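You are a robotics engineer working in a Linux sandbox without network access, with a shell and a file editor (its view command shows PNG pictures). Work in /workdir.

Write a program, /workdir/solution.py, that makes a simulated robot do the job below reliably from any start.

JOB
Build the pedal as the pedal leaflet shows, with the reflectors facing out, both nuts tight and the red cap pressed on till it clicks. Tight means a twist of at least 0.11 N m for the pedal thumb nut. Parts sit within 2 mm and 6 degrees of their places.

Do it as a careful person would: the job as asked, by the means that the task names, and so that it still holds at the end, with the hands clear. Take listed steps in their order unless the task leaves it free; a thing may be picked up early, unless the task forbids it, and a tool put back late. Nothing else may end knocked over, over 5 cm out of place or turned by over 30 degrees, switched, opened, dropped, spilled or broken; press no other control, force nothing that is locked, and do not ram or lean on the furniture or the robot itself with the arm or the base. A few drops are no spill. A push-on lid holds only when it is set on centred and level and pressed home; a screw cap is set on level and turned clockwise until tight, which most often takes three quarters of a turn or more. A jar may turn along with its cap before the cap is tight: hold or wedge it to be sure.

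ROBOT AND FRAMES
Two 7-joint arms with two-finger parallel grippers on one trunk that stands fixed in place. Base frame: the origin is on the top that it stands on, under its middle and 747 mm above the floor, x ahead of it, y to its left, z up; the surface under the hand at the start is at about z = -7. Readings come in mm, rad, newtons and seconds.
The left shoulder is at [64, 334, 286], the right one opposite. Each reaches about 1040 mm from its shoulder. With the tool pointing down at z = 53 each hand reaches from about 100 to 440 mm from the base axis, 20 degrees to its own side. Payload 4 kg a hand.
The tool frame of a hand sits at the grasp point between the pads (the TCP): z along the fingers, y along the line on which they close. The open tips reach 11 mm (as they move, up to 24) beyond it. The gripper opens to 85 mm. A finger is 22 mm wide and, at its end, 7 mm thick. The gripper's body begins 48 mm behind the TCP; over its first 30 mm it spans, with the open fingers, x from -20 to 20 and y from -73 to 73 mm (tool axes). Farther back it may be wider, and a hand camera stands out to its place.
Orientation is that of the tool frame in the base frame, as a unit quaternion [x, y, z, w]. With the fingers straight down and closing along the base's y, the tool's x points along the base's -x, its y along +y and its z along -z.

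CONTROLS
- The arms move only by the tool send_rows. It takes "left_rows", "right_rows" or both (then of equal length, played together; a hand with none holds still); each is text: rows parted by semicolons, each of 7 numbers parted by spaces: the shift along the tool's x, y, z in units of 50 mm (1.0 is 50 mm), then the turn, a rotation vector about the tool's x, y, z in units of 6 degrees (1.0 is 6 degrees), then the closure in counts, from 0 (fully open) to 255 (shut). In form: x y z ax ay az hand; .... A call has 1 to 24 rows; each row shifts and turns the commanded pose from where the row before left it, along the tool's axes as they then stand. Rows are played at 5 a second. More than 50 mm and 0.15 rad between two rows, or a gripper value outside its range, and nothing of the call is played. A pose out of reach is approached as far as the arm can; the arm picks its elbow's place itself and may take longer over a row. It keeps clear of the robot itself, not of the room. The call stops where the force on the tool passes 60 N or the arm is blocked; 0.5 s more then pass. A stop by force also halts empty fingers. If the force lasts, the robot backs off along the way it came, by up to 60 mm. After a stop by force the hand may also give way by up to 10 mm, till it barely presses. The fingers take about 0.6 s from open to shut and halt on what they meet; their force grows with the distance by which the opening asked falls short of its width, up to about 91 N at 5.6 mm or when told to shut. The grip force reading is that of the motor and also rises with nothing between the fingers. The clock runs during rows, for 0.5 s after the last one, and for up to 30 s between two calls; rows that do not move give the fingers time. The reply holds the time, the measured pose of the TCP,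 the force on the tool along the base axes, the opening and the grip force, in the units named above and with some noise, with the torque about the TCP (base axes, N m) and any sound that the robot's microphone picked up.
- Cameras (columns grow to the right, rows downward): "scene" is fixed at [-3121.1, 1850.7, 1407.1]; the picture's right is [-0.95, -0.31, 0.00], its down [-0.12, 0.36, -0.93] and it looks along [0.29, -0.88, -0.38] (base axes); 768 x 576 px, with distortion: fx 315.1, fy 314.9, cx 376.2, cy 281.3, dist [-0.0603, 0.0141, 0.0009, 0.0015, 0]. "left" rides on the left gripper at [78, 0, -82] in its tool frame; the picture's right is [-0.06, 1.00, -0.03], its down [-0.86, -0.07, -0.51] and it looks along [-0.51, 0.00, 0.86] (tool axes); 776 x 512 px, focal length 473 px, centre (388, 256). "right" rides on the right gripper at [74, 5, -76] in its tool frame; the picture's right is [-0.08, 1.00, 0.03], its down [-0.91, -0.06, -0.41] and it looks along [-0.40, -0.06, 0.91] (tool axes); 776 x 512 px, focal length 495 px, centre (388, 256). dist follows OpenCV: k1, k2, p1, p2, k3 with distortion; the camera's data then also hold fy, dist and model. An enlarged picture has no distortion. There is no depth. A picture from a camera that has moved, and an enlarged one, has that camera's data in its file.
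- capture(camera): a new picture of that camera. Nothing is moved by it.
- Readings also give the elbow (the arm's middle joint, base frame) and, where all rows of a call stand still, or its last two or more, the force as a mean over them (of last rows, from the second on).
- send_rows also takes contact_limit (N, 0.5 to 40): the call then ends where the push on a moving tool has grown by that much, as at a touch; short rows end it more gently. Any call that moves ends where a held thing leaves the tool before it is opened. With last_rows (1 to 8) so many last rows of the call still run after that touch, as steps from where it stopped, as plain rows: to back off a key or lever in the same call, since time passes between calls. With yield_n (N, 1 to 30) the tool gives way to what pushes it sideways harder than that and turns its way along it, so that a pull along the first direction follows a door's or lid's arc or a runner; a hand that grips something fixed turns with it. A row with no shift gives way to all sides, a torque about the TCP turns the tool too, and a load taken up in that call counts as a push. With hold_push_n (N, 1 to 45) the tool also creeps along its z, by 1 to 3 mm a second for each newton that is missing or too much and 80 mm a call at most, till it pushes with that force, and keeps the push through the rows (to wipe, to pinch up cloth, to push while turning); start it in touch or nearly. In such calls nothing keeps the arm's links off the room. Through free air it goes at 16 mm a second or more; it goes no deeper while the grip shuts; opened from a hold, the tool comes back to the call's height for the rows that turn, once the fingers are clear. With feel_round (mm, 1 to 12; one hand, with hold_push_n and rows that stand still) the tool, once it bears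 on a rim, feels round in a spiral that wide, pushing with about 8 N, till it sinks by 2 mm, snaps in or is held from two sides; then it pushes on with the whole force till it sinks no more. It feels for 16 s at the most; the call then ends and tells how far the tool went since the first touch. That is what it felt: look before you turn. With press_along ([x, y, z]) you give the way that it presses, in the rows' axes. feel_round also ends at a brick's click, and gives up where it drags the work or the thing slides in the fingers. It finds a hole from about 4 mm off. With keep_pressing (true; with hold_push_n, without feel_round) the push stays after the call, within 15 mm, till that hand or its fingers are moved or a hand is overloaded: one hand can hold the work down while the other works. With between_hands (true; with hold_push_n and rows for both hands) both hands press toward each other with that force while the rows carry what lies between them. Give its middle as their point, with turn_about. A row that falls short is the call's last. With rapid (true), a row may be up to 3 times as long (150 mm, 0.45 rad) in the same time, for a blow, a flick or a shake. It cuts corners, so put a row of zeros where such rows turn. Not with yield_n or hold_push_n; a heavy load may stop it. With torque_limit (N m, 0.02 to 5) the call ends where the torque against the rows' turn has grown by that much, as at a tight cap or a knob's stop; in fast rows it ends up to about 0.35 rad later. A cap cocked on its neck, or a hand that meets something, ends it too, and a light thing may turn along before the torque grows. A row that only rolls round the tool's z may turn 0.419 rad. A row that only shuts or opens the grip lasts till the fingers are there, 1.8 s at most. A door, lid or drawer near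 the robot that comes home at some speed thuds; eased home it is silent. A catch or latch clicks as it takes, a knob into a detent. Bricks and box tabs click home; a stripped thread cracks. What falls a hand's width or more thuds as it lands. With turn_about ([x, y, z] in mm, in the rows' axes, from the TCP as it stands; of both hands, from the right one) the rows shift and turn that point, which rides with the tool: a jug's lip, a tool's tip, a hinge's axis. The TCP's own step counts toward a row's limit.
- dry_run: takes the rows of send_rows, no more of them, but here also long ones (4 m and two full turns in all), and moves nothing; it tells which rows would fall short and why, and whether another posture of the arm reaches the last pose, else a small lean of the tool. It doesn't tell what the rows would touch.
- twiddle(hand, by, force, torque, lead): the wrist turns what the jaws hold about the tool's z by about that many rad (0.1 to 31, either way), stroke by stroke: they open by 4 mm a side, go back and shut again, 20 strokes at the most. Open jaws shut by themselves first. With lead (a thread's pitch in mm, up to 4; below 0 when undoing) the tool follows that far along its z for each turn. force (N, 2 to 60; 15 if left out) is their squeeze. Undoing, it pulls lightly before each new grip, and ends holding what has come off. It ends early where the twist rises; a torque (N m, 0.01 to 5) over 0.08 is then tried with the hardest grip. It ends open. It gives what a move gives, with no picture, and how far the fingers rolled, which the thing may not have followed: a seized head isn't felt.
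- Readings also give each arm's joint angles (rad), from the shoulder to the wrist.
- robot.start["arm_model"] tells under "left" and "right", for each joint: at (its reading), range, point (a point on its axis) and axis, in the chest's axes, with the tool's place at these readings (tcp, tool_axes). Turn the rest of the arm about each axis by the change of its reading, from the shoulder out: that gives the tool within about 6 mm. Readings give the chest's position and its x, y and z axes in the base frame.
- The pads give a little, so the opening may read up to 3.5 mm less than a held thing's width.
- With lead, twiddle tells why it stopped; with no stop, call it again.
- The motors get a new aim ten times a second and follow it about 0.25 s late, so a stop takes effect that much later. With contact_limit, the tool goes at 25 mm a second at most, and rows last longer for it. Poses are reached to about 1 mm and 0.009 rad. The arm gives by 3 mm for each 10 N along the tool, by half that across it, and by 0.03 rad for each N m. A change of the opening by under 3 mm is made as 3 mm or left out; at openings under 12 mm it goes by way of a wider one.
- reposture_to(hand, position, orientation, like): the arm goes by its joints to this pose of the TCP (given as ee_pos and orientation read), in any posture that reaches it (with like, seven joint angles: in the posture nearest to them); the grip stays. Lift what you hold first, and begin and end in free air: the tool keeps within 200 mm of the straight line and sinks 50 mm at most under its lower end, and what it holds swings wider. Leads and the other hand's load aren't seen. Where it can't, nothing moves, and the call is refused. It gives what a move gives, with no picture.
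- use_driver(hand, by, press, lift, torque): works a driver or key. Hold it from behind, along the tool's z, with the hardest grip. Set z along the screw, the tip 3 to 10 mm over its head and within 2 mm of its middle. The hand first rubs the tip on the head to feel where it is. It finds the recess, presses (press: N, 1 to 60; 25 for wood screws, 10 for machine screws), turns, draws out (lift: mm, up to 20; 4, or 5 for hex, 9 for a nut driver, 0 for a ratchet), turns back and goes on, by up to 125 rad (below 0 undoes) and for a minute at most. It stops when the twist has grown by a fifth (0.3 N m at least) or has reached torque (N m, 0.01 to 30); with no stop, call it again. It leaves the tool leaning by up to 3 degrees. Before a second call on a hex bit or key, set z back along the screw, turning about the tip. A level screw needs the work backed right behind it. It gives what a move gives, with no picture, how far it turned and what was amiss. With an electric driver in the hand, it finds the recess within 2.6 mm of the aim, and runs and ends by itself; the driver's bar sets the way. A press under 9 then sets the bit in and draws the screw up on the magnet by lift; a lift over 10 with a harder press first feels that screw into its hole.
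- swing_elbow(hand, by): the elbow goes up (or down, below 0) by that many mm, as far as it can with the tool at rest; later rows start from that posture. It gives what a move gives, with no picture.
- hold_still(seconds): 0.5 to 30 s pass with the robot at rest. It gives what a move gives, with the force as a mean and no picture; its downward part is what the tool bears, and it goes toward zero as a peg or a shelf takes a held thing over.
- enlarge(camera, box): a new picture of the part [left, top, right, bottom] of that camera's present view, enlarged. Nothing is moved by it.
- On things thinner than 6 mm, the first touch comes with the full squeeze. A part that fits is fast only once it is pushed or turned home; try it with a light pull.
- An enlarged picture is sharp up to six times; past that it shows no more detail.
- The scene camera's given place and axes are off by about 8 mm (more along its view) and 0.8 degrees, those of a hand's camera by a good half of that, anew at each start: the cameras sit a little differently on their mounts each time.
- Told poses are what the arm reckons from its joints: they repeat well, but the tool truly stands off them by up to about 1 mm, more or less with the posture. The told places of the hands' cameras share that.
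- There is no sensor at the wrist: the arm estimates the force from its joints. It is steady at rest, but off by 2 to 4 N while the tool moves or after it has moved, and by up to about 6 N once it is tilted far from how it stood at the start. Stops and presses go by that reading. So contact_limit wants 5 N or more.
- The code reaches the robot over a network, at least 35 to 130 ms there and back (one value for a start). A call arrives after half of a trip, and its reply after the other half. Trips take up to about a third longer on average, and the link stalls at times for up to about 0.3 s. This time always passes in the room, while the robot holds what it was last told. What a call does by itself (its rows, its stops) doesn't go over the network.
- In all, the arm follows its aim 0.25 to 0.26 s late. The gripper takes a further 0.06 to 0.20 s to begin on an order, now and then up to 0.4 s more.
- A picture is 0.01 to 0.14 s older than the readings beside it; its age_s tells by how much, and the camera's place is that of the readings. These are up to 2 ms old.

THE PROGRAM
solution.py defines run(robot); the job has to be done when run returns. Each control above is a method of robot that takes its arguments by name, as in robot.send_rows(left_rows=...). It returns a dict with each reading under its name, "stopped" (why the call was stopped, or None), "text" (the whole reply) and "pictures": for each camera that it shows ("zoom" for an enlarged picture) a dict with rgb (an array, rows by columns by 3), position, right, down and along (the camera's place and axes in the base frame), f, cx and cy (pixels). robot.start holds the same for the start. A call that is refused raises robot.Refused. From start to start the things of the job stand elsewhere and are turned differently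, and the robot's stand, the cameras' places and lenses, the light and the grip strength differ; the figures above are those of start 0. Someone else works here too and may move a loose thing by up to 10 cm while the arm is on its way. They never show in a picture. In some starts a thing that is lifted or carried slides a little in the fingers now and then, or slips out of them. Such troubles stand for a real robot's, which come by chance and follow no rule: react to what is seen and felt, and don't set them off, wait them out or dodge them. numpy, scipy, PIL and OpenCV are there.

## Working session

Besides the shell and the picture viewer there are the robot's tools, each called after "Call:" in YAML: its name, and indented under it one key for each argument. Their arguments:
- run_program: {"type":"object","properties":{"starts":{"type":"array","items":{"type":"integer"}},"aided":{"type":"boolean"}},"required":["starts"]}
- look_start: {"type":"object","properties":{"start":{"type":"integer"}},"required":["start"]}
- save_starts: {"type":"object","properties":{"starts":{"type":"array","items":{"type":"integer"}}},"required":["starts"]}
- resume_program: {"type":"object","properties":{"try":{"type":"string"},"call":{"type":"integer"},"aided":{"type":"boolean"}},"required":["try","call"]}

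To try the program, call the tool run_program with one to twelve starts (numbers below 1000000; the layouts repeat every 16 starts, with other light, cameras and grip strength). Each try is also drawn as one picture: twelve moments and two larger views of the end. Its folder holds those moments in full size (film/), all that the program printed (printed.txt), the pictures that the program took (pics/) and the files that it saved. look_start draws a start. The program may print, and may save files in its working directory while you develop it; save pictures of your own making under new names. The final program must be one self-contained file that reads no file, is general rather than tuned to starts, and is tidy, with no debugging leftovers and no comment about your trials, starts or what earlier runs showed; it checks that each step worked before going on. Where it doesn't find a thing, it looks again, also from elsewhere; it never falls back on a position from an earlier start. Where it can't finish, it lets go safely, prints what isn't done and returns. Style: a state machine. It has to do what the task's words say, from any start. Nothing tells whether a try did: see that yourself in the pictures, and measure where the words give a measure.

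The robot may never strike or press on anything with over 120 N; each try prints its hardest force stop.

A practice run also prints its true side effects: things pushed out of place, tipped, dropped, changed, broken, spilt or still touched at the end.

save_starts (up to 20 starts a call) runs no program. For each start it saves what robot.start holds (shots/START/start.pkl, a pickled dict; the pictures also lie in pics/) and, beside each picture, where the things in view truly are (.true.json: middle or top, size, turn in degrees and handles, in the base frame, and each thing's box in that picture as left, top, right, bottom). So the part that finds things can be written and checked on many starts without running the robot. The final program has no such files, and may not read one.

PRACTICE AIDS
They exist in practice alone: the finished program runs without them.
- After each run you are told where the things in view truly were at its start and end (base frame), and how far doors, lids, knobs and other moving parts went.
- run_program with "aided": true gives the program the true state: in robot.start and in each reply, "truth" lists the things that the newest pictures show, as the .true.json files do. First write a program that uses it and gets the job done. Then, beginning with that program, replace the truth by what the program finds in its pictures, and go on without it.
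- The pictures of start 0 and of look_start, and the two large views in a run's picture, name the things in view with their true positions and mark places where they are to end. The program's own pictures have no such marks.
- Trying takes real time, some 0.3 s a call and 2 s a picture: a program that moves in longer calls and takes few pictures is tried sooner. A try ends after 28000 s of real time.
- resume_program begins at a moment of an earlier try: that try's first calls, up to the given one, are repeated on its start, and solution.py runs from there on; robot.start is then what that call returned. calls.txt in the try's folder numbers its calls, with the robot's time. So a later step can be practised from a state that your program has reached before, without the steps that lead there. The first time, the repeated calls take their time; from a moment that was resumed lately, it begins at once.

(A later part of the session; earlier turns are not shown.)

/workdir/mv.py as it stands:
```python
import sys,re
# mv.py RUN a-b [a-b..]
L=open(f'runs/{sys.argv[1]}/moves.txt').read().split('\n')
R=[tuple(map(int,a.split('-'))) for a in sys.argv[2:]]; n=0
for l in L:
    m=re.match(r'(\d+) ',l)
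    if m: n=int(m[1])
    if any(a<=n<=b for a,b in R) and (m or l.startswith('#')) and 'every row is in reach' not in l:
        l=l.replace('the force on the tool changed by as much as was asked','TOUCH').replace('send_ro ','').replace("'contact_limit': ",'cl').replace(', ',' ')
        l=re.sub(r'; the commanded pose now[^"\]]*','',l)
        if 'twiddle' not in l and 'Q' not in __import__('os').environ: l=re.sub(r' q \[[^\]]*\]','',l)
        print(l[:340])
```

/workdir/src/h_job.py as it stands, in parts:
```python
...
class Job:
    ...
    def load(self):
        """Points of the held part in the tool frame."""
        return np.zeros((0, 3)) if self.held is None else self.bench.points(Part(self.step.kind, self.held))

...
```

```bash
cd /workdir && cut -c1-200 runs/018_start1/log.txt | head -70
```

```text
SURVEY lower bearing call 0 t0
    find_jig #15 1.3s [215.02 -66.1   46.36] yaw-87.3 tilt[ 0. -0.]
    cal left [ 0.11  1.23 -0.09] -> [ 0.37  1.6  -0.37] [ 0.11 -0.24 -0.01] board [267.11 -63.05   8.38] yaw-87.2 tilt[ 0. -0.] jig [215.98 -65.62  46.79] yaw-87.1 tilt[ 0. -0.] s0.9323
    cal right [ 2.61  1.66 -6.54] -> [ 2.66  2.04 -7.24] [0.32 0.03 0.32] board [267.68 -63.84   7.7 ] yaw-87.2 tilt[ 0. -0.] jig [216.36 -65.99  46.16] yaw-87.3 tilt[ 0. -0.] s0.9335
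    take_stock #19 13.2s scale 0.933 board [267.4  -63.44   8.04] yaw-87.2 tilt[ 0. -0.]
        red cap m0.84 [ 160.69 -346.49   -2.96] yaw0.0 tilt[0. 0.]
        bearing m0.78 [ 204.81 -216.13   15.53] yaw-0.0 tilt[-0.  0.]
        thumb nut m0.77 [ 287.78 -275.9     7.79] yaw-0.0 tilt[0. 0.]
        bearing m0.75 [ 208.08 -281.42   15.75] yaw0.0 tilt[-0.  0.]
        thumb nut m0.71 [ 417.69 -186.7    -3.32] yaw0.0 tilt[-0.  0.]
        tread block m0.62 [95.89 85.41 -3.05] yaw-99.0 tilt[-0. -0.]
        reflector m0.57 [277.29 183.36   8.01] yaw86.1 tilt[0. 0.]
        tread block m0.57 [190.62 167.16   8.16] yaw1.7 tilt[-0. -0.]
        end plate m0.55 [ 340.58 -272.7    19.13] yaw98.5 tilt[0. 0.]
        reflector m0.42 [281.9  115.04   7.75] yaw89.0 tilt[ 0. -0.]
        barrel m0.33 [ 198.42 -417.26    8.22] yaw4.8 tilt[  4.8 -57.1]
CHOOSE lower bearing call 56 t85
PICK lower bearing call 56 t85
    plan left [ 204.81 -216.13   39.66] head-75 pitch0 w17.7 open30 cost0 seat
    confirm #20 0.0s bearing m0.00 [ 204.4  -215.79   15.55] yaw-0.0 tilt[-0. -0.] | err[-0.6  0.2 -0.4] yaw-95 tilt0 moved[-0.4  0.3  0. ]
INSPECT lower bearing call 64 t119
    study #22 1.3s bearing m0.11 [ 158.53 -143.89    4.46] yaw44.5 tilt[ 41.4 -34.5] | err[-44.3  70.3 -13.5] yaw-95 tilt0
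  >> inspect: no bearing is where one was thought to be
SEARCH lower bearing call 76 t142
    find_jig #34 1.4s [216.57 -65.86  46.12] yaw-87.3 tilt[-0. -0.]
    take_stock #34 13.4s scale 0.933 board [267.4  -63.44   8.04] yaw-87.2 tilt[ 0. -0.]
        red cap m0.85 [ 161.14 -346.51   -3.11] yaw0.0 tilt[0. 0.]
        thumb nut m0.73 [ 288.35 -275.76    8.06] yaw0.0 tilt[0. 0.]
        bearing m0.71 [ 208.49 -281.43   15.71] yaw0.0 tilt[-0.  0.]
        thumb nut m0.61 [ 418.07 -186.52   -3.36] yaw-0.0 tilt[-0.  0.]
        tread block m0.59 [96.15 85.59 -3.26] yaw-99.0 tilt[-0. -0.]
        end plate m0.58 [ 341.19 -272.73   19.2 ] yaw98.5 tilt[0. 0.]
        tread block m0.57 [190.94 167.36   8.01] yaw2.3 tilt[ 0. -0.]
        reflector m0.55 [277.1  183.53   8.06] yaw80.9 tilt[ 0. -0.]
        bearing m0.45 [ 205.22 -216.18   15.59] yaw0.0 tilt[-0.  0.]
        reflector m0.44 [281.86 115.28   7.74] yaw88.0 tilt[ 0. -0.]
        barrel m0.32 [ 199.23 -417.07    8.66] yaw5.0 tilt[  5.  -57.1]
CHOOSE lower bearing call 106 t184
PICK lower bearing call 106 t184
    plan left [ 208.49 -281.43   39.84] head-75 pitch0 w17.7 open30 cost0 seat
    confirm #35 0.0s bearing m0.00 [ 208.   -280.55   15.73] yaw0.0 tilt[-0.  0.] | err[-1.   0.5 -0.2] yaw-83 tilt0 moved[-0.5  0.9  0. ]
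INSPECT lower bearing call 112 t211
    study #37 0.4s bearing m0.63 [ 166.91 -350.95    5.76] yaw45.1 tilt[ 40.6 -40.5] | err[-39.9 -72.1 -13.2] yaw-83 tilt0
  >> inspect: no bearing is where one was thought to be
SEARCH lower bearing call 118 t218
    find_jig #49 1.3s [216.21 -65.74  46.32] yaw-87.2 tilt[-0. -0.]
    take_stock #49 13.2s scale 0.933 board [267.4  -63.44   8.04] yaw-87.2 tilt[ 0. -0.]
        red cap m0.84 [ 160.55 -346.51   -2.96] yaw-0.0 tilt[0. 0.]
        thumb nut m0.78 [ 287.82 -275.83    7.7 ] yaw0.0 tilt[0. 0.]
        thumb nut m0.73 [ 417.92 -186.45   -3.33] yaw-0.0 tilt[-0.  0.]
        tread block m0.63 [96.06 85.38 -2.75] yaw-98.5 tilt[ 0. -0.]
        reflector m0.57 [277.2  183.23   8.25] yaw87.7 tilt[0. 0.]
        tread block m0.55 [190.95 167.09   8.48] yaw2.7 tilt[ 0. -0.]
        end plate m0.53 [ 340.69 -272.72   19.  ] yaw98.5 tilt[ 0. -0.]
        bearing m0.46 [ 207.94 -281.38   15.5 ] yaw-0.0 tilt[0. 0.]
        bearing m0.46 [ 204.83 -216.1    15.59] yaw0.0 tilt[-0.  0.]
        reflector m0.44 [281.88 115.16   7.8 ] yaw93.1 tilt[ 0. -0.]
        barrel m0.33 [ 199.07 -417.2     8.25] yaw4.5 tilt[  4.5 -57.1]
CHOOSE lower bearing call 144 t247
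PICK lower bearing call 144 t247
    plan left [ 207.94 -281.38   39.63] head-75 pitch0 w17.7 open30 cost0 seat
    confirm #50 0.0s bearing m0.00 [ 207.85 -280.99   15.52] yaw-0.0 tilt[0. 0.] | err[-1.1  0.  -0.5] yaw-83 tilt0 moved[-0.1  0.4  0. ]
INSPECT lower bearing call 150 t273
    study #52 0.4s bearing m0.62 [ 173.64 -343.67   16.93] yaw45.3 tilt[ 40.7 -40.3] | err[-33.2 -64.8  -2.1] yaw-83 tilt0
PICK lower bearing call 156 t279
    plan right [ 191.32 -356.09   34.64] head135 pitch54 w17.7 open30 cost65 seat
    confirm #53 0.0s bearing m0.32 [ 173.85 -344.41   16.95] yaw35.9 tilt[ 33.6 -46.4] | err[ -29.4 -130.9   -2.1] yaw-95 tilt0 moved[ 0.2 -0.7  0. ]
  >> pick: the bearing is no longer under the fingers
RECOVER lower bearing call 167 t301
CHOOSE lower bearing call 169 t304
```

```bash
cd /workdir && for r in 015_start3 018_start1 018_start4; do grep -B1 dry_run runs/$r/moves.txt | grep -B1 "dry_run" | grep -v "every row is in reach" | grep -B1 dry_run | cut -c1-330 | awk '!s[substr($0,5)]++' | head -14; done; python3 - <<'E'
import re
for r in ('018_start4',):
    for l in open(f'/workdir/runs/{r}/moves.txt'):
        if 'repostu' in l: print(prev[:170].strip()); print(l[:170].strip())
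        if ' q [' in l: prev=l
E
```

```text
# PICK
162 dry_run left hand would fall short: row 5, 6 (row 5: the arm would meet the robot's body; short by 6.0 mm and 0.0 rad; no clear posture reaches the last pose from here; it does with the tool turned by [-0.244, 0.07, 0.0] rad about the base axes)
--
# CARRY
443 dry_run right hand would fall short: row 17, 18, 19, 20, 21, 22, 23, 24 (row 17: joint 1 at its end (1 is at the shoulder); short by 6.0 mm and 0.105 rad; another posture of the arm reaches the last pose)
444 dry_run right hand would fall short: row 17, 18, 19, 20, 21, 22, 23, 24 (row 17: joint 1 at its end (1 is at the shoulder); short by 7.0 mm and 0.105 rad; another posture of the arm reaches the last pose)
446 enlarge pic 86
447 dry_run right hand would fall short: row 12, 13, 14, 15, 16, 17, 18, 19 (row 12: joint 1 at its end (1 is at the shoulder); short by 34.0 mm and 0.087 rad; another posture of the arm reaches the last pose)
448 enlarge pic 87
450 enlarge pic 88
452 enlarge pic 89
454 enlarge pic 90
455 dry_run right hand would fall short: row 12, 13, 14, 15, 16, 17, 18, 19 (row 12: joint 1 at its end (1 is at the shoulder); short by 32.0 mm and 0.087 rad; another posture of the arm reaches the last pose)
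456 enlarge pic 91
58 t105 send_ro r 23 0  [140.0, -640.1, 330.9] F [1.9, 0.3, 0.5] g 85.0 0.0 q [-2.31  0.81 -1.98  1.73  0.74  1.75 -0.97]
59 t111 repostu r 1   [140.0, -640.5, 329.9] F [0.7, 0.5, -0.4] g 85.0 0.0 q [-1.43  0.04 -0.12  1.75  0.01  1.35  0.01]
84 t153 send_ro l 1 75  [140.2, 638.7, 331.7] F [-0.6, 1.0, -1.4] g 60.5 0.1 q [-1.32  0.03 -0.    1.75  0.    1.36  0.01]
85 t154 repostu l 1   [140.1, 639.8, 329.6] F [-0.2, 0.5, -1.1] g 60.5 0.0 q [-1.32  0.03  0.    1.76  0.    1.35  0.01]
116 t210 send_ro l 2 75  [139.7, 640.3, 330.3] F [0.0, 1.0, -1.0] g 60.5 0.0 q [-1.27  0.03  0.05  1.75 -0.    1.36  0.02]
117 t211 repostu l 1   [139.7, 640.4, 330.1] F [0.0, 1.0, -0.9] g 60.5 0.1 q [-1.27  0.03  0.05  1.75 -0.    1.36  0.02]
127 t232 send_ro l 2 0  [139.9, 640.5, 329.5] F [0.1, 0.2, -1.2] g 85.0 0.0 q [-1.21  0.03  0.12  1.76 -0.01  1.36  0.02]
128 t233 repostu l 1   [139.9, 640.4, 329.7] F [0.1, 0.2, -1.3] g 85.0 0.1 q [-1.21  0.03  0.12  1.76 -0.01  1.36  0.02]
136 t251 send_ro l 7 0  [139.2, 639.7, 330.6] F [-0.1, 2.2, -0.3] g 85.0 0.1 q [-1.18  0.03  0.14  1.76 -0.    1.36  0.02]
137 t252 repostu l 1   [139.7, 639.8, 330.5] F [-0.1, 2.1, -0.3] g 85.0 0.1 q [-1.18  0.03  0.14  1.76 -0.    1.36  0.01]
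144 t269 send_ro l 7 0  [142.5, 640.2, 330.4] F [0.2, -0.9, -1.6] g 85.0 0.0 q [-1.14  0.03  0.18  1.76 -0.01  1.36  0.02]
145 t270 repostu l 1   [140.8, 640.1, 330.3] F [0.3, -0.2, -2.3] g 85.0 0.2 q [-1.15  0.02  0.18  1.76 -0.01  1.36  0.02]
172 t328 send_ro l 24 0  [139.5, 639.8, 332.3] F [0.4, -0.8, -2.3] g 85.0 0.0 q [-2.38  0.7  -1.89  1.72  0.66  1.66 -0.84]
173 t334 repostu l 1   [140.5, 640.6, 329.9] F [-1.5, 2.0, -1.3] g 85.0 0.0 q [-1.44  0.04 -0.12  1.75  0.    1.36  0.01]
482 t953 send_ro r 2 177  [140.5, -639.7, 329.2] F [0.9, 0.0, -0.1] g 25.7 0.0 q [ 0.78 -0.83  1.09  1.78  0.73  1.77 -0.99]
483 t960 repostu r 1   [139.8, -639.9, 330.0] F [1.1, -0.8, -0.3] g 25.7 0.1 q [-1.16  0.03  0.17  1.76 -0.    1.36  0.02]
```

```bash
cd /workdir && Q=1 python3 mv.py 018_start4 56-175 | sed -E 's/ F \[[^]]*\]//; s/ g [0-9.]+ [0-9.]+//' | cut -c1-130 | grep -v "enlarge\|capture" | head -120; sed -n 30,62p runs/018_start4/log.txt | cut -c1-170
```

```text
# CHOOSE
# PICK
58 t105 r 23 0  [140.0 -640.1 330.9] q [-2.31  0.81 -1.98  1.73  0.74  1.75 -0.97] 
59 t111 repostu r 1   [140.0 -640.5 329.9] q [-1.43  0.04 -0.12  1.75  0.01  1.35  0.01] 
61 t118 l 24 0  [239.3 -142.1 178.0] q [-1.49 -0.71 -2.28  1.48 -0.56  1.21  0.36] 
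62 t120 l 5 0  [180.6 -219.8 162.7] q [-1.45 -0.82 -2.37  1.26 -0.56  1.27  0.39] 
64 t121 l 1 164  [180.7 -219.9 161.6] q [-1.45 -0.82 -2.37  1.26 -0.57  1.27  0.39] 
65 t123 l 7 164  [182.5 -220.7 59.3] q [-1.47 -0.95 -2.43  1.37 -0.66  1.06  0.46] 
67 t125 l 5 164 {cl8} [182.1 -221.3 36.6] q [-1.47 -0.99 -2.44  1.38 -0.68  1.02  0.47] 
68 t127 l 1 212  [182.4 -221.2 36.8] q [-1.47 -0.99 -2.44  1.38 -0.68  1.02  0.47] 
69 t129 l 10 212  [183.0 -221.7 162.6] q [-1.45 -0.83 -2.36  1.25 -0.57  1.28  0.39] 
# CARRY
71 t131 l 6 212  [208.3 -66.0 162.3] q [-1.46 -0.53 -2.37  1.79 -0.44  0.99  0.88] 
# INSERT
73 t133 l 3 212  [208.7 -67.0 148.4] q [-1.46 -0.57 -2.37  1.8  -0.45  0.97  0.89] 
74 t136 l 11 212 {cl7} [209.0 -66.6 137.1] q [-1.47 -0.58 -2.38  1.81 -0.47  0.94  0.9 ] 
75 t139 l 13 212 {cl10} [209.2 -67.1 88.4] q [-1.5  -0.67 -2.43  1.87 -0.56  0.83  0.98] 
76 t140 l 1 176  [209.1 -67.0 89.6] q [-1.5  -0.67 -2.43  1.86 -0.56  0.83  0.98] 
77 t142 l 6 176  [208.7 -67.4 161.8] q [-1.44 -0.55 -2.35  1.78 -0.44  1.01  0.87] 
# CHECK
78 t143 l 1 75  [208.8 -67.4 161.6] q [-1.44 -0.55 -2.35  1.78 -0.44  1.01  0.87] 
80 t145 l 7 75  [209.1 -66.8 161.9] q [-1.36 -0.59 -2.21  1.79 -0.55  1.04  0.36] 
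# CHOOSE
# PICK
83 t152 l 24 75  [139.3 638.9 332.0] q [-1.32  0.02  0.    1.75  0.    1.36  0.01] 
84 t153 l 1 75  [140.2 638.7 331.7] q [-1.32  0.03 -0.    1.75  0.    1.36  0.01] 
85 t154 repostu l 1   [140.1 639.8 329.6] q [-1.32  0.03  0.    1.76  0.    1.35  0.01] 
87 t157 r 11 0  [350.7 -404.4 164.0] q [-0.71  0.23 -0.53  2.16  0.16  0.78 -0.19] 
89 t158 r 1 146  [350.6 -404.4 163.9] q [-0.71  0.23 -0.53  2.16  0.16  0.78 -0.19] 
90 t160 r 4 146  [348.3 -404.9 108.4] q [-0.61  0.36 -0.45  2.25  0.29  0.58 -0.31] 
92 t162 r 8 146 {cl8} [348.1 -405.1 70.0] q [-0.53  0.46 -0.35  2.3   0.38  0.43 -0.4 ] 
93 t164 r 1 194  [348.0 -405.1 70.2] q [-0.53  0.46 -0.35  2.3   0.38  0.43 -0.4 ] 
94 t167 r 10 194  [348.5 -405.7 204.1] q [-0.72  0.14 -0.51  2.09  0.08  0.92 -0.1 ] 
# CARRY
96 t170 r 15 194  [208.9 -67.1 203.8] q [ 0.12  0.29 -1.13  2.07  0.32  0.96  0.11] 
# INSERT
98 t172 r 3 194  [208.1 -67.4 187.3] q [ 0.19  0.33 -1.08  2.1   0.37  0.93  0.04] 
99 t175 r 11 194 {cl7} [208.5 -67.1 176.6] q [ 0.22  0.35 -1.06  2.12  0.4   0.9   0.02] 
100 t179 r 17 194 {cl10} [208.4 -67.7 110.0] q [ 0.4   0.48 -0.87  2.23  0.6   0.69 -0.17] 
101 t180 r 1 158  [208.3 -67.7 110.0] q [ 0.4   0.48 -0.87  2.23  0.6   0.69 -0.17] 
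102 t182 r 5 158  [208.8 -67.7 162.1] q [ 0.26  0.37 -1.01  2.15  0.43  0.85 -0.01] 
# CHECK
103 t183 r 1 75  [208.8 -67.7 162.0] q [ 0.26  0.37 -1.01  2.15  0.43  0.85 -0.01] 
105 t185 r 7 75  [209.4 -67.3 161.9] q [ 0.37  0.31 -0.83  2.15  0.31  0.81 -0.48] 
# CHOOSE
# PICK
108 t191 r 18 75  [139.5 -640.9 330.3] q [-0.7   0.02  0.65  1.77 -0.01  1.36  0.04] 
110 t197 l 24 75  [239.2 -133.2 193.7] q [-1.39 -0.76 -2.05  1.49 -0.69  1.31 -0.38] 
111 t200 l 7 75  [178.1 -288.7 164.7] q [-1.47 -1.01 -2.22  0.92 -0.74  1.48 -0.46] 
# INSPECT
114 t206 l 24 75  [240.8 524.4 305.9] q [-1.05 -0.08 -0.2   1.94 -0.02  1.28 -0.23] 
115 t209 l 7 75  [141.3 641.1 326.4] q [-1.27  0.04  0.05  1.76 -0.    1.35  0.01] 
116 t210 l 2 75  [139.7 640.3 330.3] q [-1.27  0.03  0.05  1.75 -0.    1.36  0.02] 
117 t211 repostu l 1   [139.7 640.4 330.1] q [-1.27  0.03  0.05  1.75 -0.    1.36  0.02] 
118 t212 l 1 0  [139.7 640.4 330.1] q [-1.27  0.03  0.05  1.75 -0.    1.36  0.02] 
120 t218 l 24 0  [238.9 -133.2 187.4] q [-1.35 -0.84 -1.92  1.48 -0.79  1.38 -1.18] 
121 t220 l 7 0  [177.2 -287.2 160.1] q [-1.42 -1.06 -2.06  0.94 -0.88  1.53 -1.45] 
122 t221 l 2 0  [179.1 -288.2 162.0] q [-1.44 -1.06 -2.06  0.92 -0.88  1.54 -1.45] 
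# RECOVER
# CHOOSE
# PICK
125 t228 l 24 0  [243.6 521.6 313.8] q [-0.98 -0.09 -0.16  1.92 -0.01  1.3  -0.38] 
126 t231 l 7 0  [143.4 638.6 335.5] q [-1.21  0.02  0.11  1.75 -0.    1.37  0.01] 
127 t232 l 2 0  [139.9 640.5 329.5] q [-1.21  0.03  0.12  1.76 -0.01  1.36  0.02] 
128 t233 repostu l 1   [139.9 640.4 329.7] q [-1.21  0.03  0.12  1.76 -0.01  1.36  0.02] 
130 t239 l 24 0  [238.1 -133.8 188.9] q [-1.44 -0.71 -2.19  1.49 -0.59  1.25 -0.45] 
131 t241 l 7 0  [176.6 -287.7 160.7] q [-1.5  -0.98 -2.36  0.93 -0.63  1.43 -0.5 ] 
132 t242 l 2 0  [179.5 -289.0 162.8] q [-1.51 -0.98 -2.36  0.92 -0.63  1.44 -0.51] 
# INSPECT
135 t248 l 24 0  [238.6 524.3 308.8] q [-0.96 -0.09 -0.11  1.94 -0.01  1.29 -0.23] 
136 t251 l 7 0  [139.2 639.7 330.6] q [-1.18  0.03  0.14  1.76 -0.    1.36  0.02] 
137 t252 repostu l 1   [139.7 639.8 330.5] q [-1.18  0.03  0.14  1.76 -0.    1.36  0.01] 
139 t258 l 24 0  [239.4 -133.1 190.2] q [-1.37 -0.79 -2.    1.49 -0.72  1.33 -1.23] 
140 t260 l 7 0  [178.4 -287.7 162.0] q [-1.44 -1.04 -2.12  0.93 -0.83  1.51 -1.47] 
# RECOVER
# CHOOSE
# PICK
143 t266 l 24 0  [242.4 523.4 310.2] q [-0.91 -0.09 -0.08  1.93 -0.01  1.29 -0.38] 
144 t269 l 7 0  [142.5 640.2 330.4] q [-1.14  0.03  0.18  1.76 -0.01  1.36  0.02] 
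145 t270 repostu l 1   [140.8 640.1 330.3] q [-1.15  0.02  0.18  1.76 -0.01  1.36  0.02] 
147 t276 l 24 0  [243.0 -133.1 190.1] q [ 0.66  0.75 -0.97  1.48  0.63  1.25 -1.49] 
148 t278 l 7 0  [182.9 -288.1 162.7] q [ 1.06  1.04 -0.91  0.92  0.75  1.46 -1.23] 
149 t279 l 2 0  [179.1 -288.0 162.7] q [ 1.06  1.04 -0.91  0.92  0.75  1.45 -1.23] 
# INSPECT
152 t282 l 6 0  [179.0 -288.0 163.0] q [ 1.09  1.01 -0.83  0.93  0.68  1.43 -1.72] 
155 t288 l 24 0  [240.0 -215.5 163.0] q [ 0.75  1.11 -1.34  1.21  1.07  1.53  1.04] 
156 t291 l 14 0  [119.3 -183.6 163.4] q [ 0.83  1.15 -1.53  1.45  1.15  1.58  1.91] 
# PICK
159 t299 l 24 0  [240.1 -279.4 163.1] q [ 0.94  1.12 -1.11  0.88  0.94  1.55 -0.13] 
160 t301 l 7 0  [186.2 -298.6 162.6] q [ 1.19  1.23 -1.    0.43  0.83  1.81 -0.54] 
# PICK
162 dry_run left hand would fall short: row 5 6 (row 5: the arm would meet the robot's body; short by 6.0 mm and 0.0 rad; no clear
# RECOVER
# CHOOSE
# INSPECT
164 t305 l 14 0  [180.5 -290.3 163.2] q [ 1.08  1.03 -0.89  0.91  0.74  1.46 -1.74] 
167 t311 l 24 0  [240.7 -218.9 162.3] q [ 0.75  1.13 -1.37  1.19  1.09  1.55  0.94] 
168 t315 l 14 0  [120.5 -185.5 162.5] q [ 0.84  1.17 -1.56  1.44  1.18  1.61  1.91] 
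# PICK
171 t323 l 24 0  [239.4 227.6 247.5] q [-0.94  0.61 -2.08  2.2   0.54  1.31  0.05] 
172 t328 l 24 0  [139.5 639.8 332.3] q [-2.38  0.7  -1.89  1.72  0.66  1.66 -0.84] 
173 t334 repostu l 1   [140.5 640.6 329.9] q [-1.44  0.04 -0.12  1.75  0.    1.36  0.01] 
174 t335 r 1 0  [139.8 -640.4 330.2] q [-0.69  0.02  0.64  1.77 -0.01  1.36  0.03] 
PICK barrel call 81 t145
    plan right [ 349.44 -405.43   70.53] head-15 pitch-0 w24.2 open36 cost2 seat
    confirm #24 0.0s barrel m0.76 [ 348.69 -404.86    4.3 ] yaw0.0 tilt[ 0. -0.] | err[-0.3  1.1 -0.6] yaw-65 tilt0 moved[-0.7  0.6  0. ]
CARRY barrel call 94 t167
    follow_jig #26 0.0s jig m0.75 [208.72 -66.61  44.32] yaw-92.5 tilt[0. 0.] | err[-0.3 -0.6 -0.7] yaw-93 tilt0 sz0.002
    find_in_hand #26 0.0s barrel m0.66 d[-0.01 -0.05 -0.1 ] r[0.35 0.49 0.  ] | err[-0.3  0.2  0.3] yaw42 tilt1 sz-0.005
INSERT barrel call 97 t170
CHECK barrel call 102 t182
    follow_jig #27 0.1s jig m0.62 [208.39 -66.45  44.31] yaw-92.6 tilt[-0.  0.] | err[-0.6 -0.5 -0.7] yaw-93 tilt0 sz-0.001
    find_on_jig #27 0.5s barrel m0.70 [0.33 0.16 0.41] yaw0.0 tilt[ 0. -0.] | err[-0.5  0.2  0.8] yaw44 tilt0
  >> The barrel is home.
CHOOSE upper bearing call 106 t185
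PICK upper bearing call 106 t185
    plan left [ 178.83 -288.1    36.14] head-30 pitch0 w18.4 open30 cost1 seat
    confirm #28 0.0s bearing m0.11 [ 179.39 -288.88   11.92] yaw0.0 tilt[-0.  0.] | err[-0.6  0.1 -0.9] yaw68 tilt0 moved[ 0.6 -0.8  0. ]
INSPECT upper bearing call 112 t200
  >> inspect: the left hand can't get to where it should look
RECOVER upper bearing call 123 t221
CHOOSE upper bearing call 123 t221
PICK upper bearing call 123 t221
    plan left [ 178.83 -288.1    36.14] head-30 pitch0 w18.4 open30 cost1 seat
    confirm #30 0.0s bearing m0.24 [ 179.57 -288.56   11.92] yaw-0.0 tilt[-0.  0.] | err[-0.4  0.4 -0.9] yaw68 tilt0 moved[ 0.7 -0.5  0. ]
INSPECT upper bearing call 133 t242
  >> inspect: the left hand can't get to where it should look
RECOVER upper bearing call 141 t260
CHOOSE upper bearing call 141 t260
PICK upper bearing call 141 t260
    plan left [ 178.83 -288.1    36.14] head-30 pitch0 w18.4 open30 cost1 seat
    confirm #32 0.0s bearing m0.18 [ 179.88 -288.55   11.92] yaw-0.0 tilt[-0.  0.] | err[-0.1  0.4 -0.9] yaw68 tilt0 moved[ 1.  -0.4  0. ]
INSPECT upper bearing call 150 t279
    study #34 1.4s bearing m0.73 [ 180.84 -289.88   16.05] yaw31.3 tilt[ 29.6 -48.7] | err[ 2.5 -3.6 -0.3] yaw68 tilt0
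PICK upper bearing call 157 t291
    plan left [ 186.42 -299.06   35.78] head-59 pitch-10 w18.4 open30 cost18 STAGE
```

```bash
cd /workdir && Q=1 python3 mv.py 018_start4 416-443 | sed -E 's/ F \[[^]]*\]//' | cut -c1-150 | grep -v "enlarge\|capture" | head -40; python3 - <<'E'
import json,glob
seen=set()
for s in range(16):
    T={}
    for f in glob.glob(f'/workdir/shots/{s}/pics/*.true.json'):
        d=json.load(open(f)); d=d if isinstance(d,list) else d.get('things',d)
        for t in d: T[(t['name'],tuple(t.get('centre',t.get('top',[0]))))]=t
    print(s,[(n,c,t.get('size')) for (n,c),t in T.items() if not n.startswith(('pedal b','pedal r','pedal e','pedal t','rubber','dust')) and len(c)==3 and abs(c[0])<900 and abs(c[1])<900])
E
```

```text
416 t886 l 3 173  [207.7 -92.9 162.9] g 27.3 0.1 q [ 0.94  0.53 -0.43  1.71  0.26  0.96  0.24] 
# CHECK
417 t887 l 1 75  [207.6 -93.0 162.7] g 60.1 0.1 q [ 0.94  0.53 -0.43  1.71  0.26  0.96  0.24] 
419 t889 l 8 75  [209.0 -93.0 162.3] g 60.1 0.1 q [ 1.06  0.5  -0.25  1.72  0.15  0.94 -0.36] 
# CHOOSE
# INSPECT
421 t891 l 1 0  [209.0 -93.0 162.3] g 85.0 0.1 q [ 1.06  0.5  -0.25  1.72  0.15  0.94 -0.36] 
423 t892 l 5 0  [141.0 -168.7 162.2] g 85.0 0.0 q [ 1.25  0.61 -0.26  1.51  0.17  1.04 -0.5 ] 
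426 t897 l 18 0  [141.4 -168.2 162.0] g 85.0 0.1 q [ 0.96  0.74 -0.79  1.5   0.56  1.14  1.29] 
# PICK
429 t903 l 24 0  [240.2 336.6 266.8] g 85.0 0.0 q [-0.11 -0.27 -0.05  2.21 -0.01  1.2   0.43] 
430 t907 l 16 0  [140.0 639.1 329.9] g 85.0 0.1 q [-0.76  0.02  0.59  1.77 -0.01  1.36  0.03] 
431 t908 r 1 0  [140.2 -640.3 329.7] g 85.0 0.1 q [-0.91  0.02  0.43  1.76 -0.01  1.36  0.03] 
433 t914 r 21 0  [140.9 -167.9 162.4] g 85.0 0.0 q [ 0.15 -0.08 -0.86  2.46 -0.09  0.74 -1.5 ] 
435 t915 r 1 165  [141.4 -168.7 162.3] g 30.4 0.1 q [ 0.15 -0.08 -0.86  2.46 -0.09  0.74 -1.5 ] 
437 t920 r 14 165  [123.9 -161.3 163.0] g 30.4 0.1 q [ 2.6   0.73  0.57  2.27  0.35  1.1  -3.06] 
438 t922 r 7 165  [124.7 -160.6 45.1] g 30.4 0.1 q [ 2.69  1.16  0.68  2.24  0.01  0.79 -2.83] 
440 t924 r 6 165 {cl8} [123.8 -161.9 19.7] g 30.4 0.0 q [ 2.69  1.23  0.64  2.22 -0.02  0.75 -2.84] 
441 t926 r 1 213  [123.5 -161.6 18.7] g 18.7 21.1 q [ 2.69  1.23  0.64  2.21 -0.03  0.75 -2.84] 
442 t928 r 11 213  [124.8 -162.0 165.7] g 18.7 20.4 q [ 2.83  0.84  0.91  2.29  0.19  1.03 -2.77] 
# CARRY
443 dry_run right hand would fall short: row 17 18 19 20 21 22 23 24 (row 17: joint 1 at its end (1 is at the shoulder); short by 6.0 mm and 0.105 rad
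# RECOVER
# CARRY
0 [('pedal leaflet', (570.0, -291.0, 117.0), [392.0, 180.0, 247.0]), ('cassette leaflet', (552.0, 156.0, 117.0), [392.0, 180.0, 247.0]), ('pedal spindle in its jig', (206.0, -106.0, 64.0), [129.0, 89.0, 118.0])]
1 [('cassette leaflet', (569.0, 182.0, 124.0), [402.0, 184.0, 254.0]), ('pedal leaflet', (559.0, -255.0, 124.0), [402.0, 184.0, 254.0]), ('pedal spindle in its jig', (216.0, -66.0, 64.0), [121.0, 84.0, 111.0]), ('bicycle bell', (759.0, -33.0, 46.0), [55.0, 55.0, 58.0])]
2 [('pedal leaflet', (615.0, -169.0, 123.0), [414.0, 190.0, 261.0]), ('cassette leaflet', (609.0, 312.0, 123.0), [414.0, 190.0, 261.0]), ('pedal spindle in its jig', (243.0, 84.0, 58.0), [120.0, 83.0, 110.0])]
3 [('cassette leaflet', (556.0, 249.0, 123.0), [397.0, 182.0, 251.0]), ('pedal leaflet', (546.0, -244.0, 123.0), [397.0, 182.0, 251.0]), ('pedal spindle in its jig', (213.0, -18.0, 69.0), [129.0, 90.0, 119.0])]
4 [('pedal spindle in its jig', (209.0, -66.0, 63.0), [126.0, 87.0, 116.0]), ('cassette leaflet', (586.0, 147.0, 123.0), [410.0, 188.0, 259.0]), ('pedal leaflet', (538.0, -325.0, 123.0), [410.0, 188.0, 259.0])]
5 [('pedal leaflet', (505.0, -293.0, 128.0), [428.0, 196.0, 270.0]), ('pedal spindle in its jig', (221.0, 11.0, 60.0), [121.0, 84.0, 111.0]), ('cassette leaflet', (598.0, 221.0, 128.0), [428.0, 196.0, 270.0])]
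6 [('pedal leaflet', (545.0, -294.0, 133.0), [439.0, 201.0, 277.0]), ('cassette leaflet', (646.0, 187.0, 133.0), [439.0, 201.0, 277.0]), ('pedal spindle in its jig', (255.0, 0.0, 64.0), [126.0, 87.0, 116.0])]
7 [('cassette leaflet', (612.0, 417.0, 125.0), [405.0, 186.0, 256.0]), ('pedal leaflet', (535.0, -153.0, 125.0), [405.0, 186.0, 256.0]), ('pedal spindle in its jig', (235.0, 205.0, 65.0), [122.0, 85.0, 112.0])]
8 [('pedal leaflet', (515.0, -352.0, 123.0), [408.0, 187.0, 258.0]), ('pedal spindle in its jig', (209.0, -62.0, 61.0), [121.0, 84.0, 111.0]), ('cassette leaflet', (583.0, 153.0, 123.0), [408.0, 187.0, 258.0])]
9 [('pedal leaflet', (515.0, -321.0, 130.0), [430.0, 197.0, 272.0]), ('cassette leaflet', (586.0, 136.0, 130.0), [430.0, 197.0, 272.0]), ('pedal spindle in its jig', (201.0, -61.0, 62.0), [124.0, 86.0, 114.0])]
10 [('pedal leaflet', (572.0, -254.0, 114.0), [390.0, 179.0, 246.0]), ('pedal spindle in its jig', (226.0, 17.0, 62.0), [130.0, 90.0, 119.0]), ('cassette leaflet', (595.0, 245.0, 114.0), [390.0, 179.0, 246.0])]
11 [('pedal leaflet', (531.0, -237.0, 119.0), [408.0, 187.0, 258.0]), ('cassette leaflet', (588.0, 284.0, 119.0), [408.0, 187.0, 258.0]), ('pedal spindle in its jig', (216.0, 64.0, 58.0), [123.0, 85.0, 113.0])]
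12 [('cassette leaflet', (565.0, 156.0, 125.0), [404.0, 185.0, 255.0]), ('pedal leaflet', (501.0, -310.0, 125.0), [404.0, 185.0, 255.0]), ('pedal spindle in its jig', (188.0, -58.0, 66.0), [125.0, 87.0, 115.0]), ('bicycle bell', (774.0, -89.0, 46.0), [54.0, 54.0, 57.0])]
13 [('pedal leaflet', (583.0, -236.0, 119.0), [395.0, 181.0, 250.0]), ('bicycle bell', (758.0, -18.0, 41.0), [52.0, 52.0, 55.0]), ('bicycle bell', (758.0, 62.0, 41.0), [52.0, 52.0, 55.0]), ('cassette leaflet', (569.0, 214.0, 119.0), [395.0, 181.0, 250.0]), ('bicycle bell lever', (775.0, 36.0, 42.0), None), ('pedal spindle in its jig', (213.0, -32.0, 63.0), [126.0, 87.0, 115.0]), ('bicycle bell', (890.0, -3.0, 41.0), [52.0, 52.0, 55.0])]
14 [('pedal leaflet', (565.0, -219.0, 125.0), [417.0, 191.0, 263.0]), ('cassette leaflet', (619.0, 270.0, 125.0), [417.0, 191.0, 263.0]), ('pedal spindle in its jig', (237.0, 69.0, 60.0), [121.0, 84.0, 111.0]), ('bicycle bell', (796.0, 55.0, 44.0), [58.0, 58.0, 62.0])]
15 [('pedal leaflet', (532.0, -517.0, 136.0), [435.0, 199.0, 275.0]), ('cassette leaflet', (581.0, 4.0, 136.0), [435.0, 199.0, 275.0]), ('pedal spindle in its jig', (211.0, -220.0, 67.0), [124.0, 86.0, 113.0])]
```

```bash
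cd /workdir && grep -h twiddle runs/015_start3/moves.txt runs/018_start4/moves.txt -B1 | sed -E "s/'force': 20, 'torque': 0.25, 'lead': 0.8//; s/ F \[[^]]*\]//" | cut -c1-330
```

```text
340 t524 send_ro l 5 177 {'contact_limit': 8} [216.4, -45.5, 148.5] g 26.4 0.1 q [-1.65 -0.47 -2.63  1.87 -0.29  0.88  0.63] 
341 t591 twiddle l 1  {'by': 16, } [216.0, -45.4, 146.7] g 28.3 0.1 q [-1.53 -0.52 -2.45  1.86 -0.4   0.93  2.86] ['fingers rolled: 14.835', 'strokes: 6']
342 t592 send_ro l 1 170 {'contact_limit': 8} [216.2, -45.3, 149.2] g 28.3 0.0 q [-1.53 -0.5  -2.44  1.87 -0.4   0.91  2.86] 
343 t653 twiddle l 1  {'by': 16, } [216.1, -45.1, 148.9] g 28.3 0.0 q [-1.5  -0.52 -2.4   1.86 -0.44  0.94  3.07] ['fingers rolled: 8.552', 'strokes: 6']
344 t654 send_ro l 1 170 {'contact_limit': 8} [216.5, -45.1, 149.1] g 28.3 0.1 q [-1.51 -0.51 -2.42  1.86 -0.41  0.92  3.04] 
345 t714 twiddle l 1  {'by': 16, } [216.7, -45.6, 149.5] g 27.1 0.2 q [-1.49 -0.51 -2.39  1.87 -0.43  0.91  3.06] ['fingers rolled: 7.33', 'strokes: 7']
346 t715 send_ro l 1 174 {'contact_limit': 8} [216.2, -44.8, 149.5] g 27.1 0.0 q [-1.5  -0.52 -2.4   1.87 -0.43  0.93  3.07] 
347 t783 twiddle l 1  {'by': 16, } [215.8, -45.2, 149.0] g 27.6 0.0 q [-1.58 -0.49 -2.54  1.86 -0.33  0.9   3.07] ['fingers rolled: 7.156', 'strokes: 8', 'stopped: the twist at the wrist rose to the torque asked for']
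348 t784 send_ro l 1 172 {'contact_limit': 8} [217.1, -45.7, 150.0] g 27.6 0.1 q [-1.63 -0.47 -2.58  1.87 -0.32  0.89  3.06] 
349 t801 twiddle l 1  {'by': 1.5, } [216.6, -44.9, 150.4] g 27.1 0.0 q [-1.43 -0.55 -2.29  1.87 -0.5   0.95  2.24] ['fingers rolled: 0.035', 'strokes: 2', 'stopped: the twist at the wrist rose to the torque asked for']
--
380 t845 send_ro r 5 177 {'contact_limit': 8} [210.4, 9.3, 149.5] g 25.9 0.1 q [ 0.6   0.47 -0.75  1.97  0.42  0.86  0.09] 
381 t908 twiddle r 1  {'by': 16, } [210.8, 10.1, 148.4] g 27.1 0.1 q [ 1.48  0.38  0.44  2.   -0.23  0.82 -2.68] ['fingers rolled: 16.005', 'strokes: 6']
382 t909 send_ro r 1 174 {'contact_limit': 8} [211.2, 9.3, 149.7] g 27.1 0.1 q [ 1.49  0.37  0.45  2.   -0.22  0.81 -2.68] 
383 t980 twiddle r 1  {'by': 16, } [210.8, 10.0, 148.4] g 26.4 0.0 q [ 1.51  0.38  0.48  2.   -0.24  0.81 -2.96] ['fingers rolled: 16.005', 'strokes: 6']
384 t981 send_ro r 1 176 {'contact_limit': 8} [211.3, 9.1, 149.1] g 26.4 0.0 q [ 1.55  0.38  0.52  2.01 -0.26  0.81 -2.95] 
385 t1026 twiddle r 1  {'by': 16, } [211.3, 9.9, 148.3] g 26.4 0.1 q [ 1.32  0.36  0.21  2.   -0.1   0.8  -1.28] ['fingers rolled: 5.079', 'strokes: 5', 'stopped: the twist at the wrist rose to the torque asked for']
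386 t1027 send_ro r 1 176 {'contact_limit': 8} [211.3, 8.6, 149.9] g 26.4 0.0 q [ 1.31  0.35  0.21  2.   -0.1   0.79 -1.27] 
387 t1038 twiddle r 1  {'by': 1.5, } [211.0, 9.9, 150.1] g 28.3 0.0 q [ 1.33  0.36  0.23  1.99 -0.11  0.8  -1.4 ] ['fingers rolled: 0.035', 'strokes: 2', 'stopped: the twist at the wrist rose to the torque asked for']
--
408 t697 send_ro l 5 177 {'contact_limit': 8} [208.5, -93.0, 142.1] g 26.5 0.1 q [ 1.28  0.51  0.08  1.76 -0.05  0.88  0.43] 
409 t758 twiddle l 1  {'by': 16, } [208.1, -93.1, 139.9] g 26.1 0.0 q [ 0.56  0.85 -1.19  1.73  0.87  1.18  2.95] ['fingers rolled: 15.882', 'strokes: 6']
410 t763 send_ro l 24 177 {'contact_limit': 8} [208.2, -93.0, 141.8] g 26.1 0.1 q [ 0.99  0.55 -0.35  1.74  0.23  0.9   0.17] 
411 t825 twiddle l 1  {'by': 16, } [208.2, -93.7, 140.1] g 27.3 0.0 q [ 0.56  0.87 -1.21  1.73  0.89  1.2   2.92] ['fingers rolled: 15.882', 'strokes: 6']
412 t830 send_ro l 24 173 {'contact_limit': 8} [208.7, -94.3, 143.0] g 27.3 0.0 q [ 0.97  0.55 -0.38  1.73  0.24  0.9   0.16] 
413 t871 twiddle l 1  {'by': 16, } [208.1, -94.0, 142.4] g 27.3 0.0 q [ 0.87  0.59 -0.56  1.73  0.38  0.94  0.68] ['fingers rolled: 7.819', 'strokes: 5', 'stopped: the twist at the wrist rose to the torque asked for']
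414 t873 send_ro l 5 173 {'contact_limit': 8} [207.8, -93.0, 142.0] g 27.3 0.2 q [ 0.96  0.55 -0.39  1.74  0.25  0.9   0.15] 
415 t884 twiddle l 1  {'by': 1.5, } [208.2, -93.3, 142.1] g 27.3 0.0 q [ 0.95  0.56 -0.42  1.74  0.27  0.91  0.23] ['fingers rolled: 0.017', 'strokes: 2', 'stopped: the twist at the wrist rose to the torque asked for']
```

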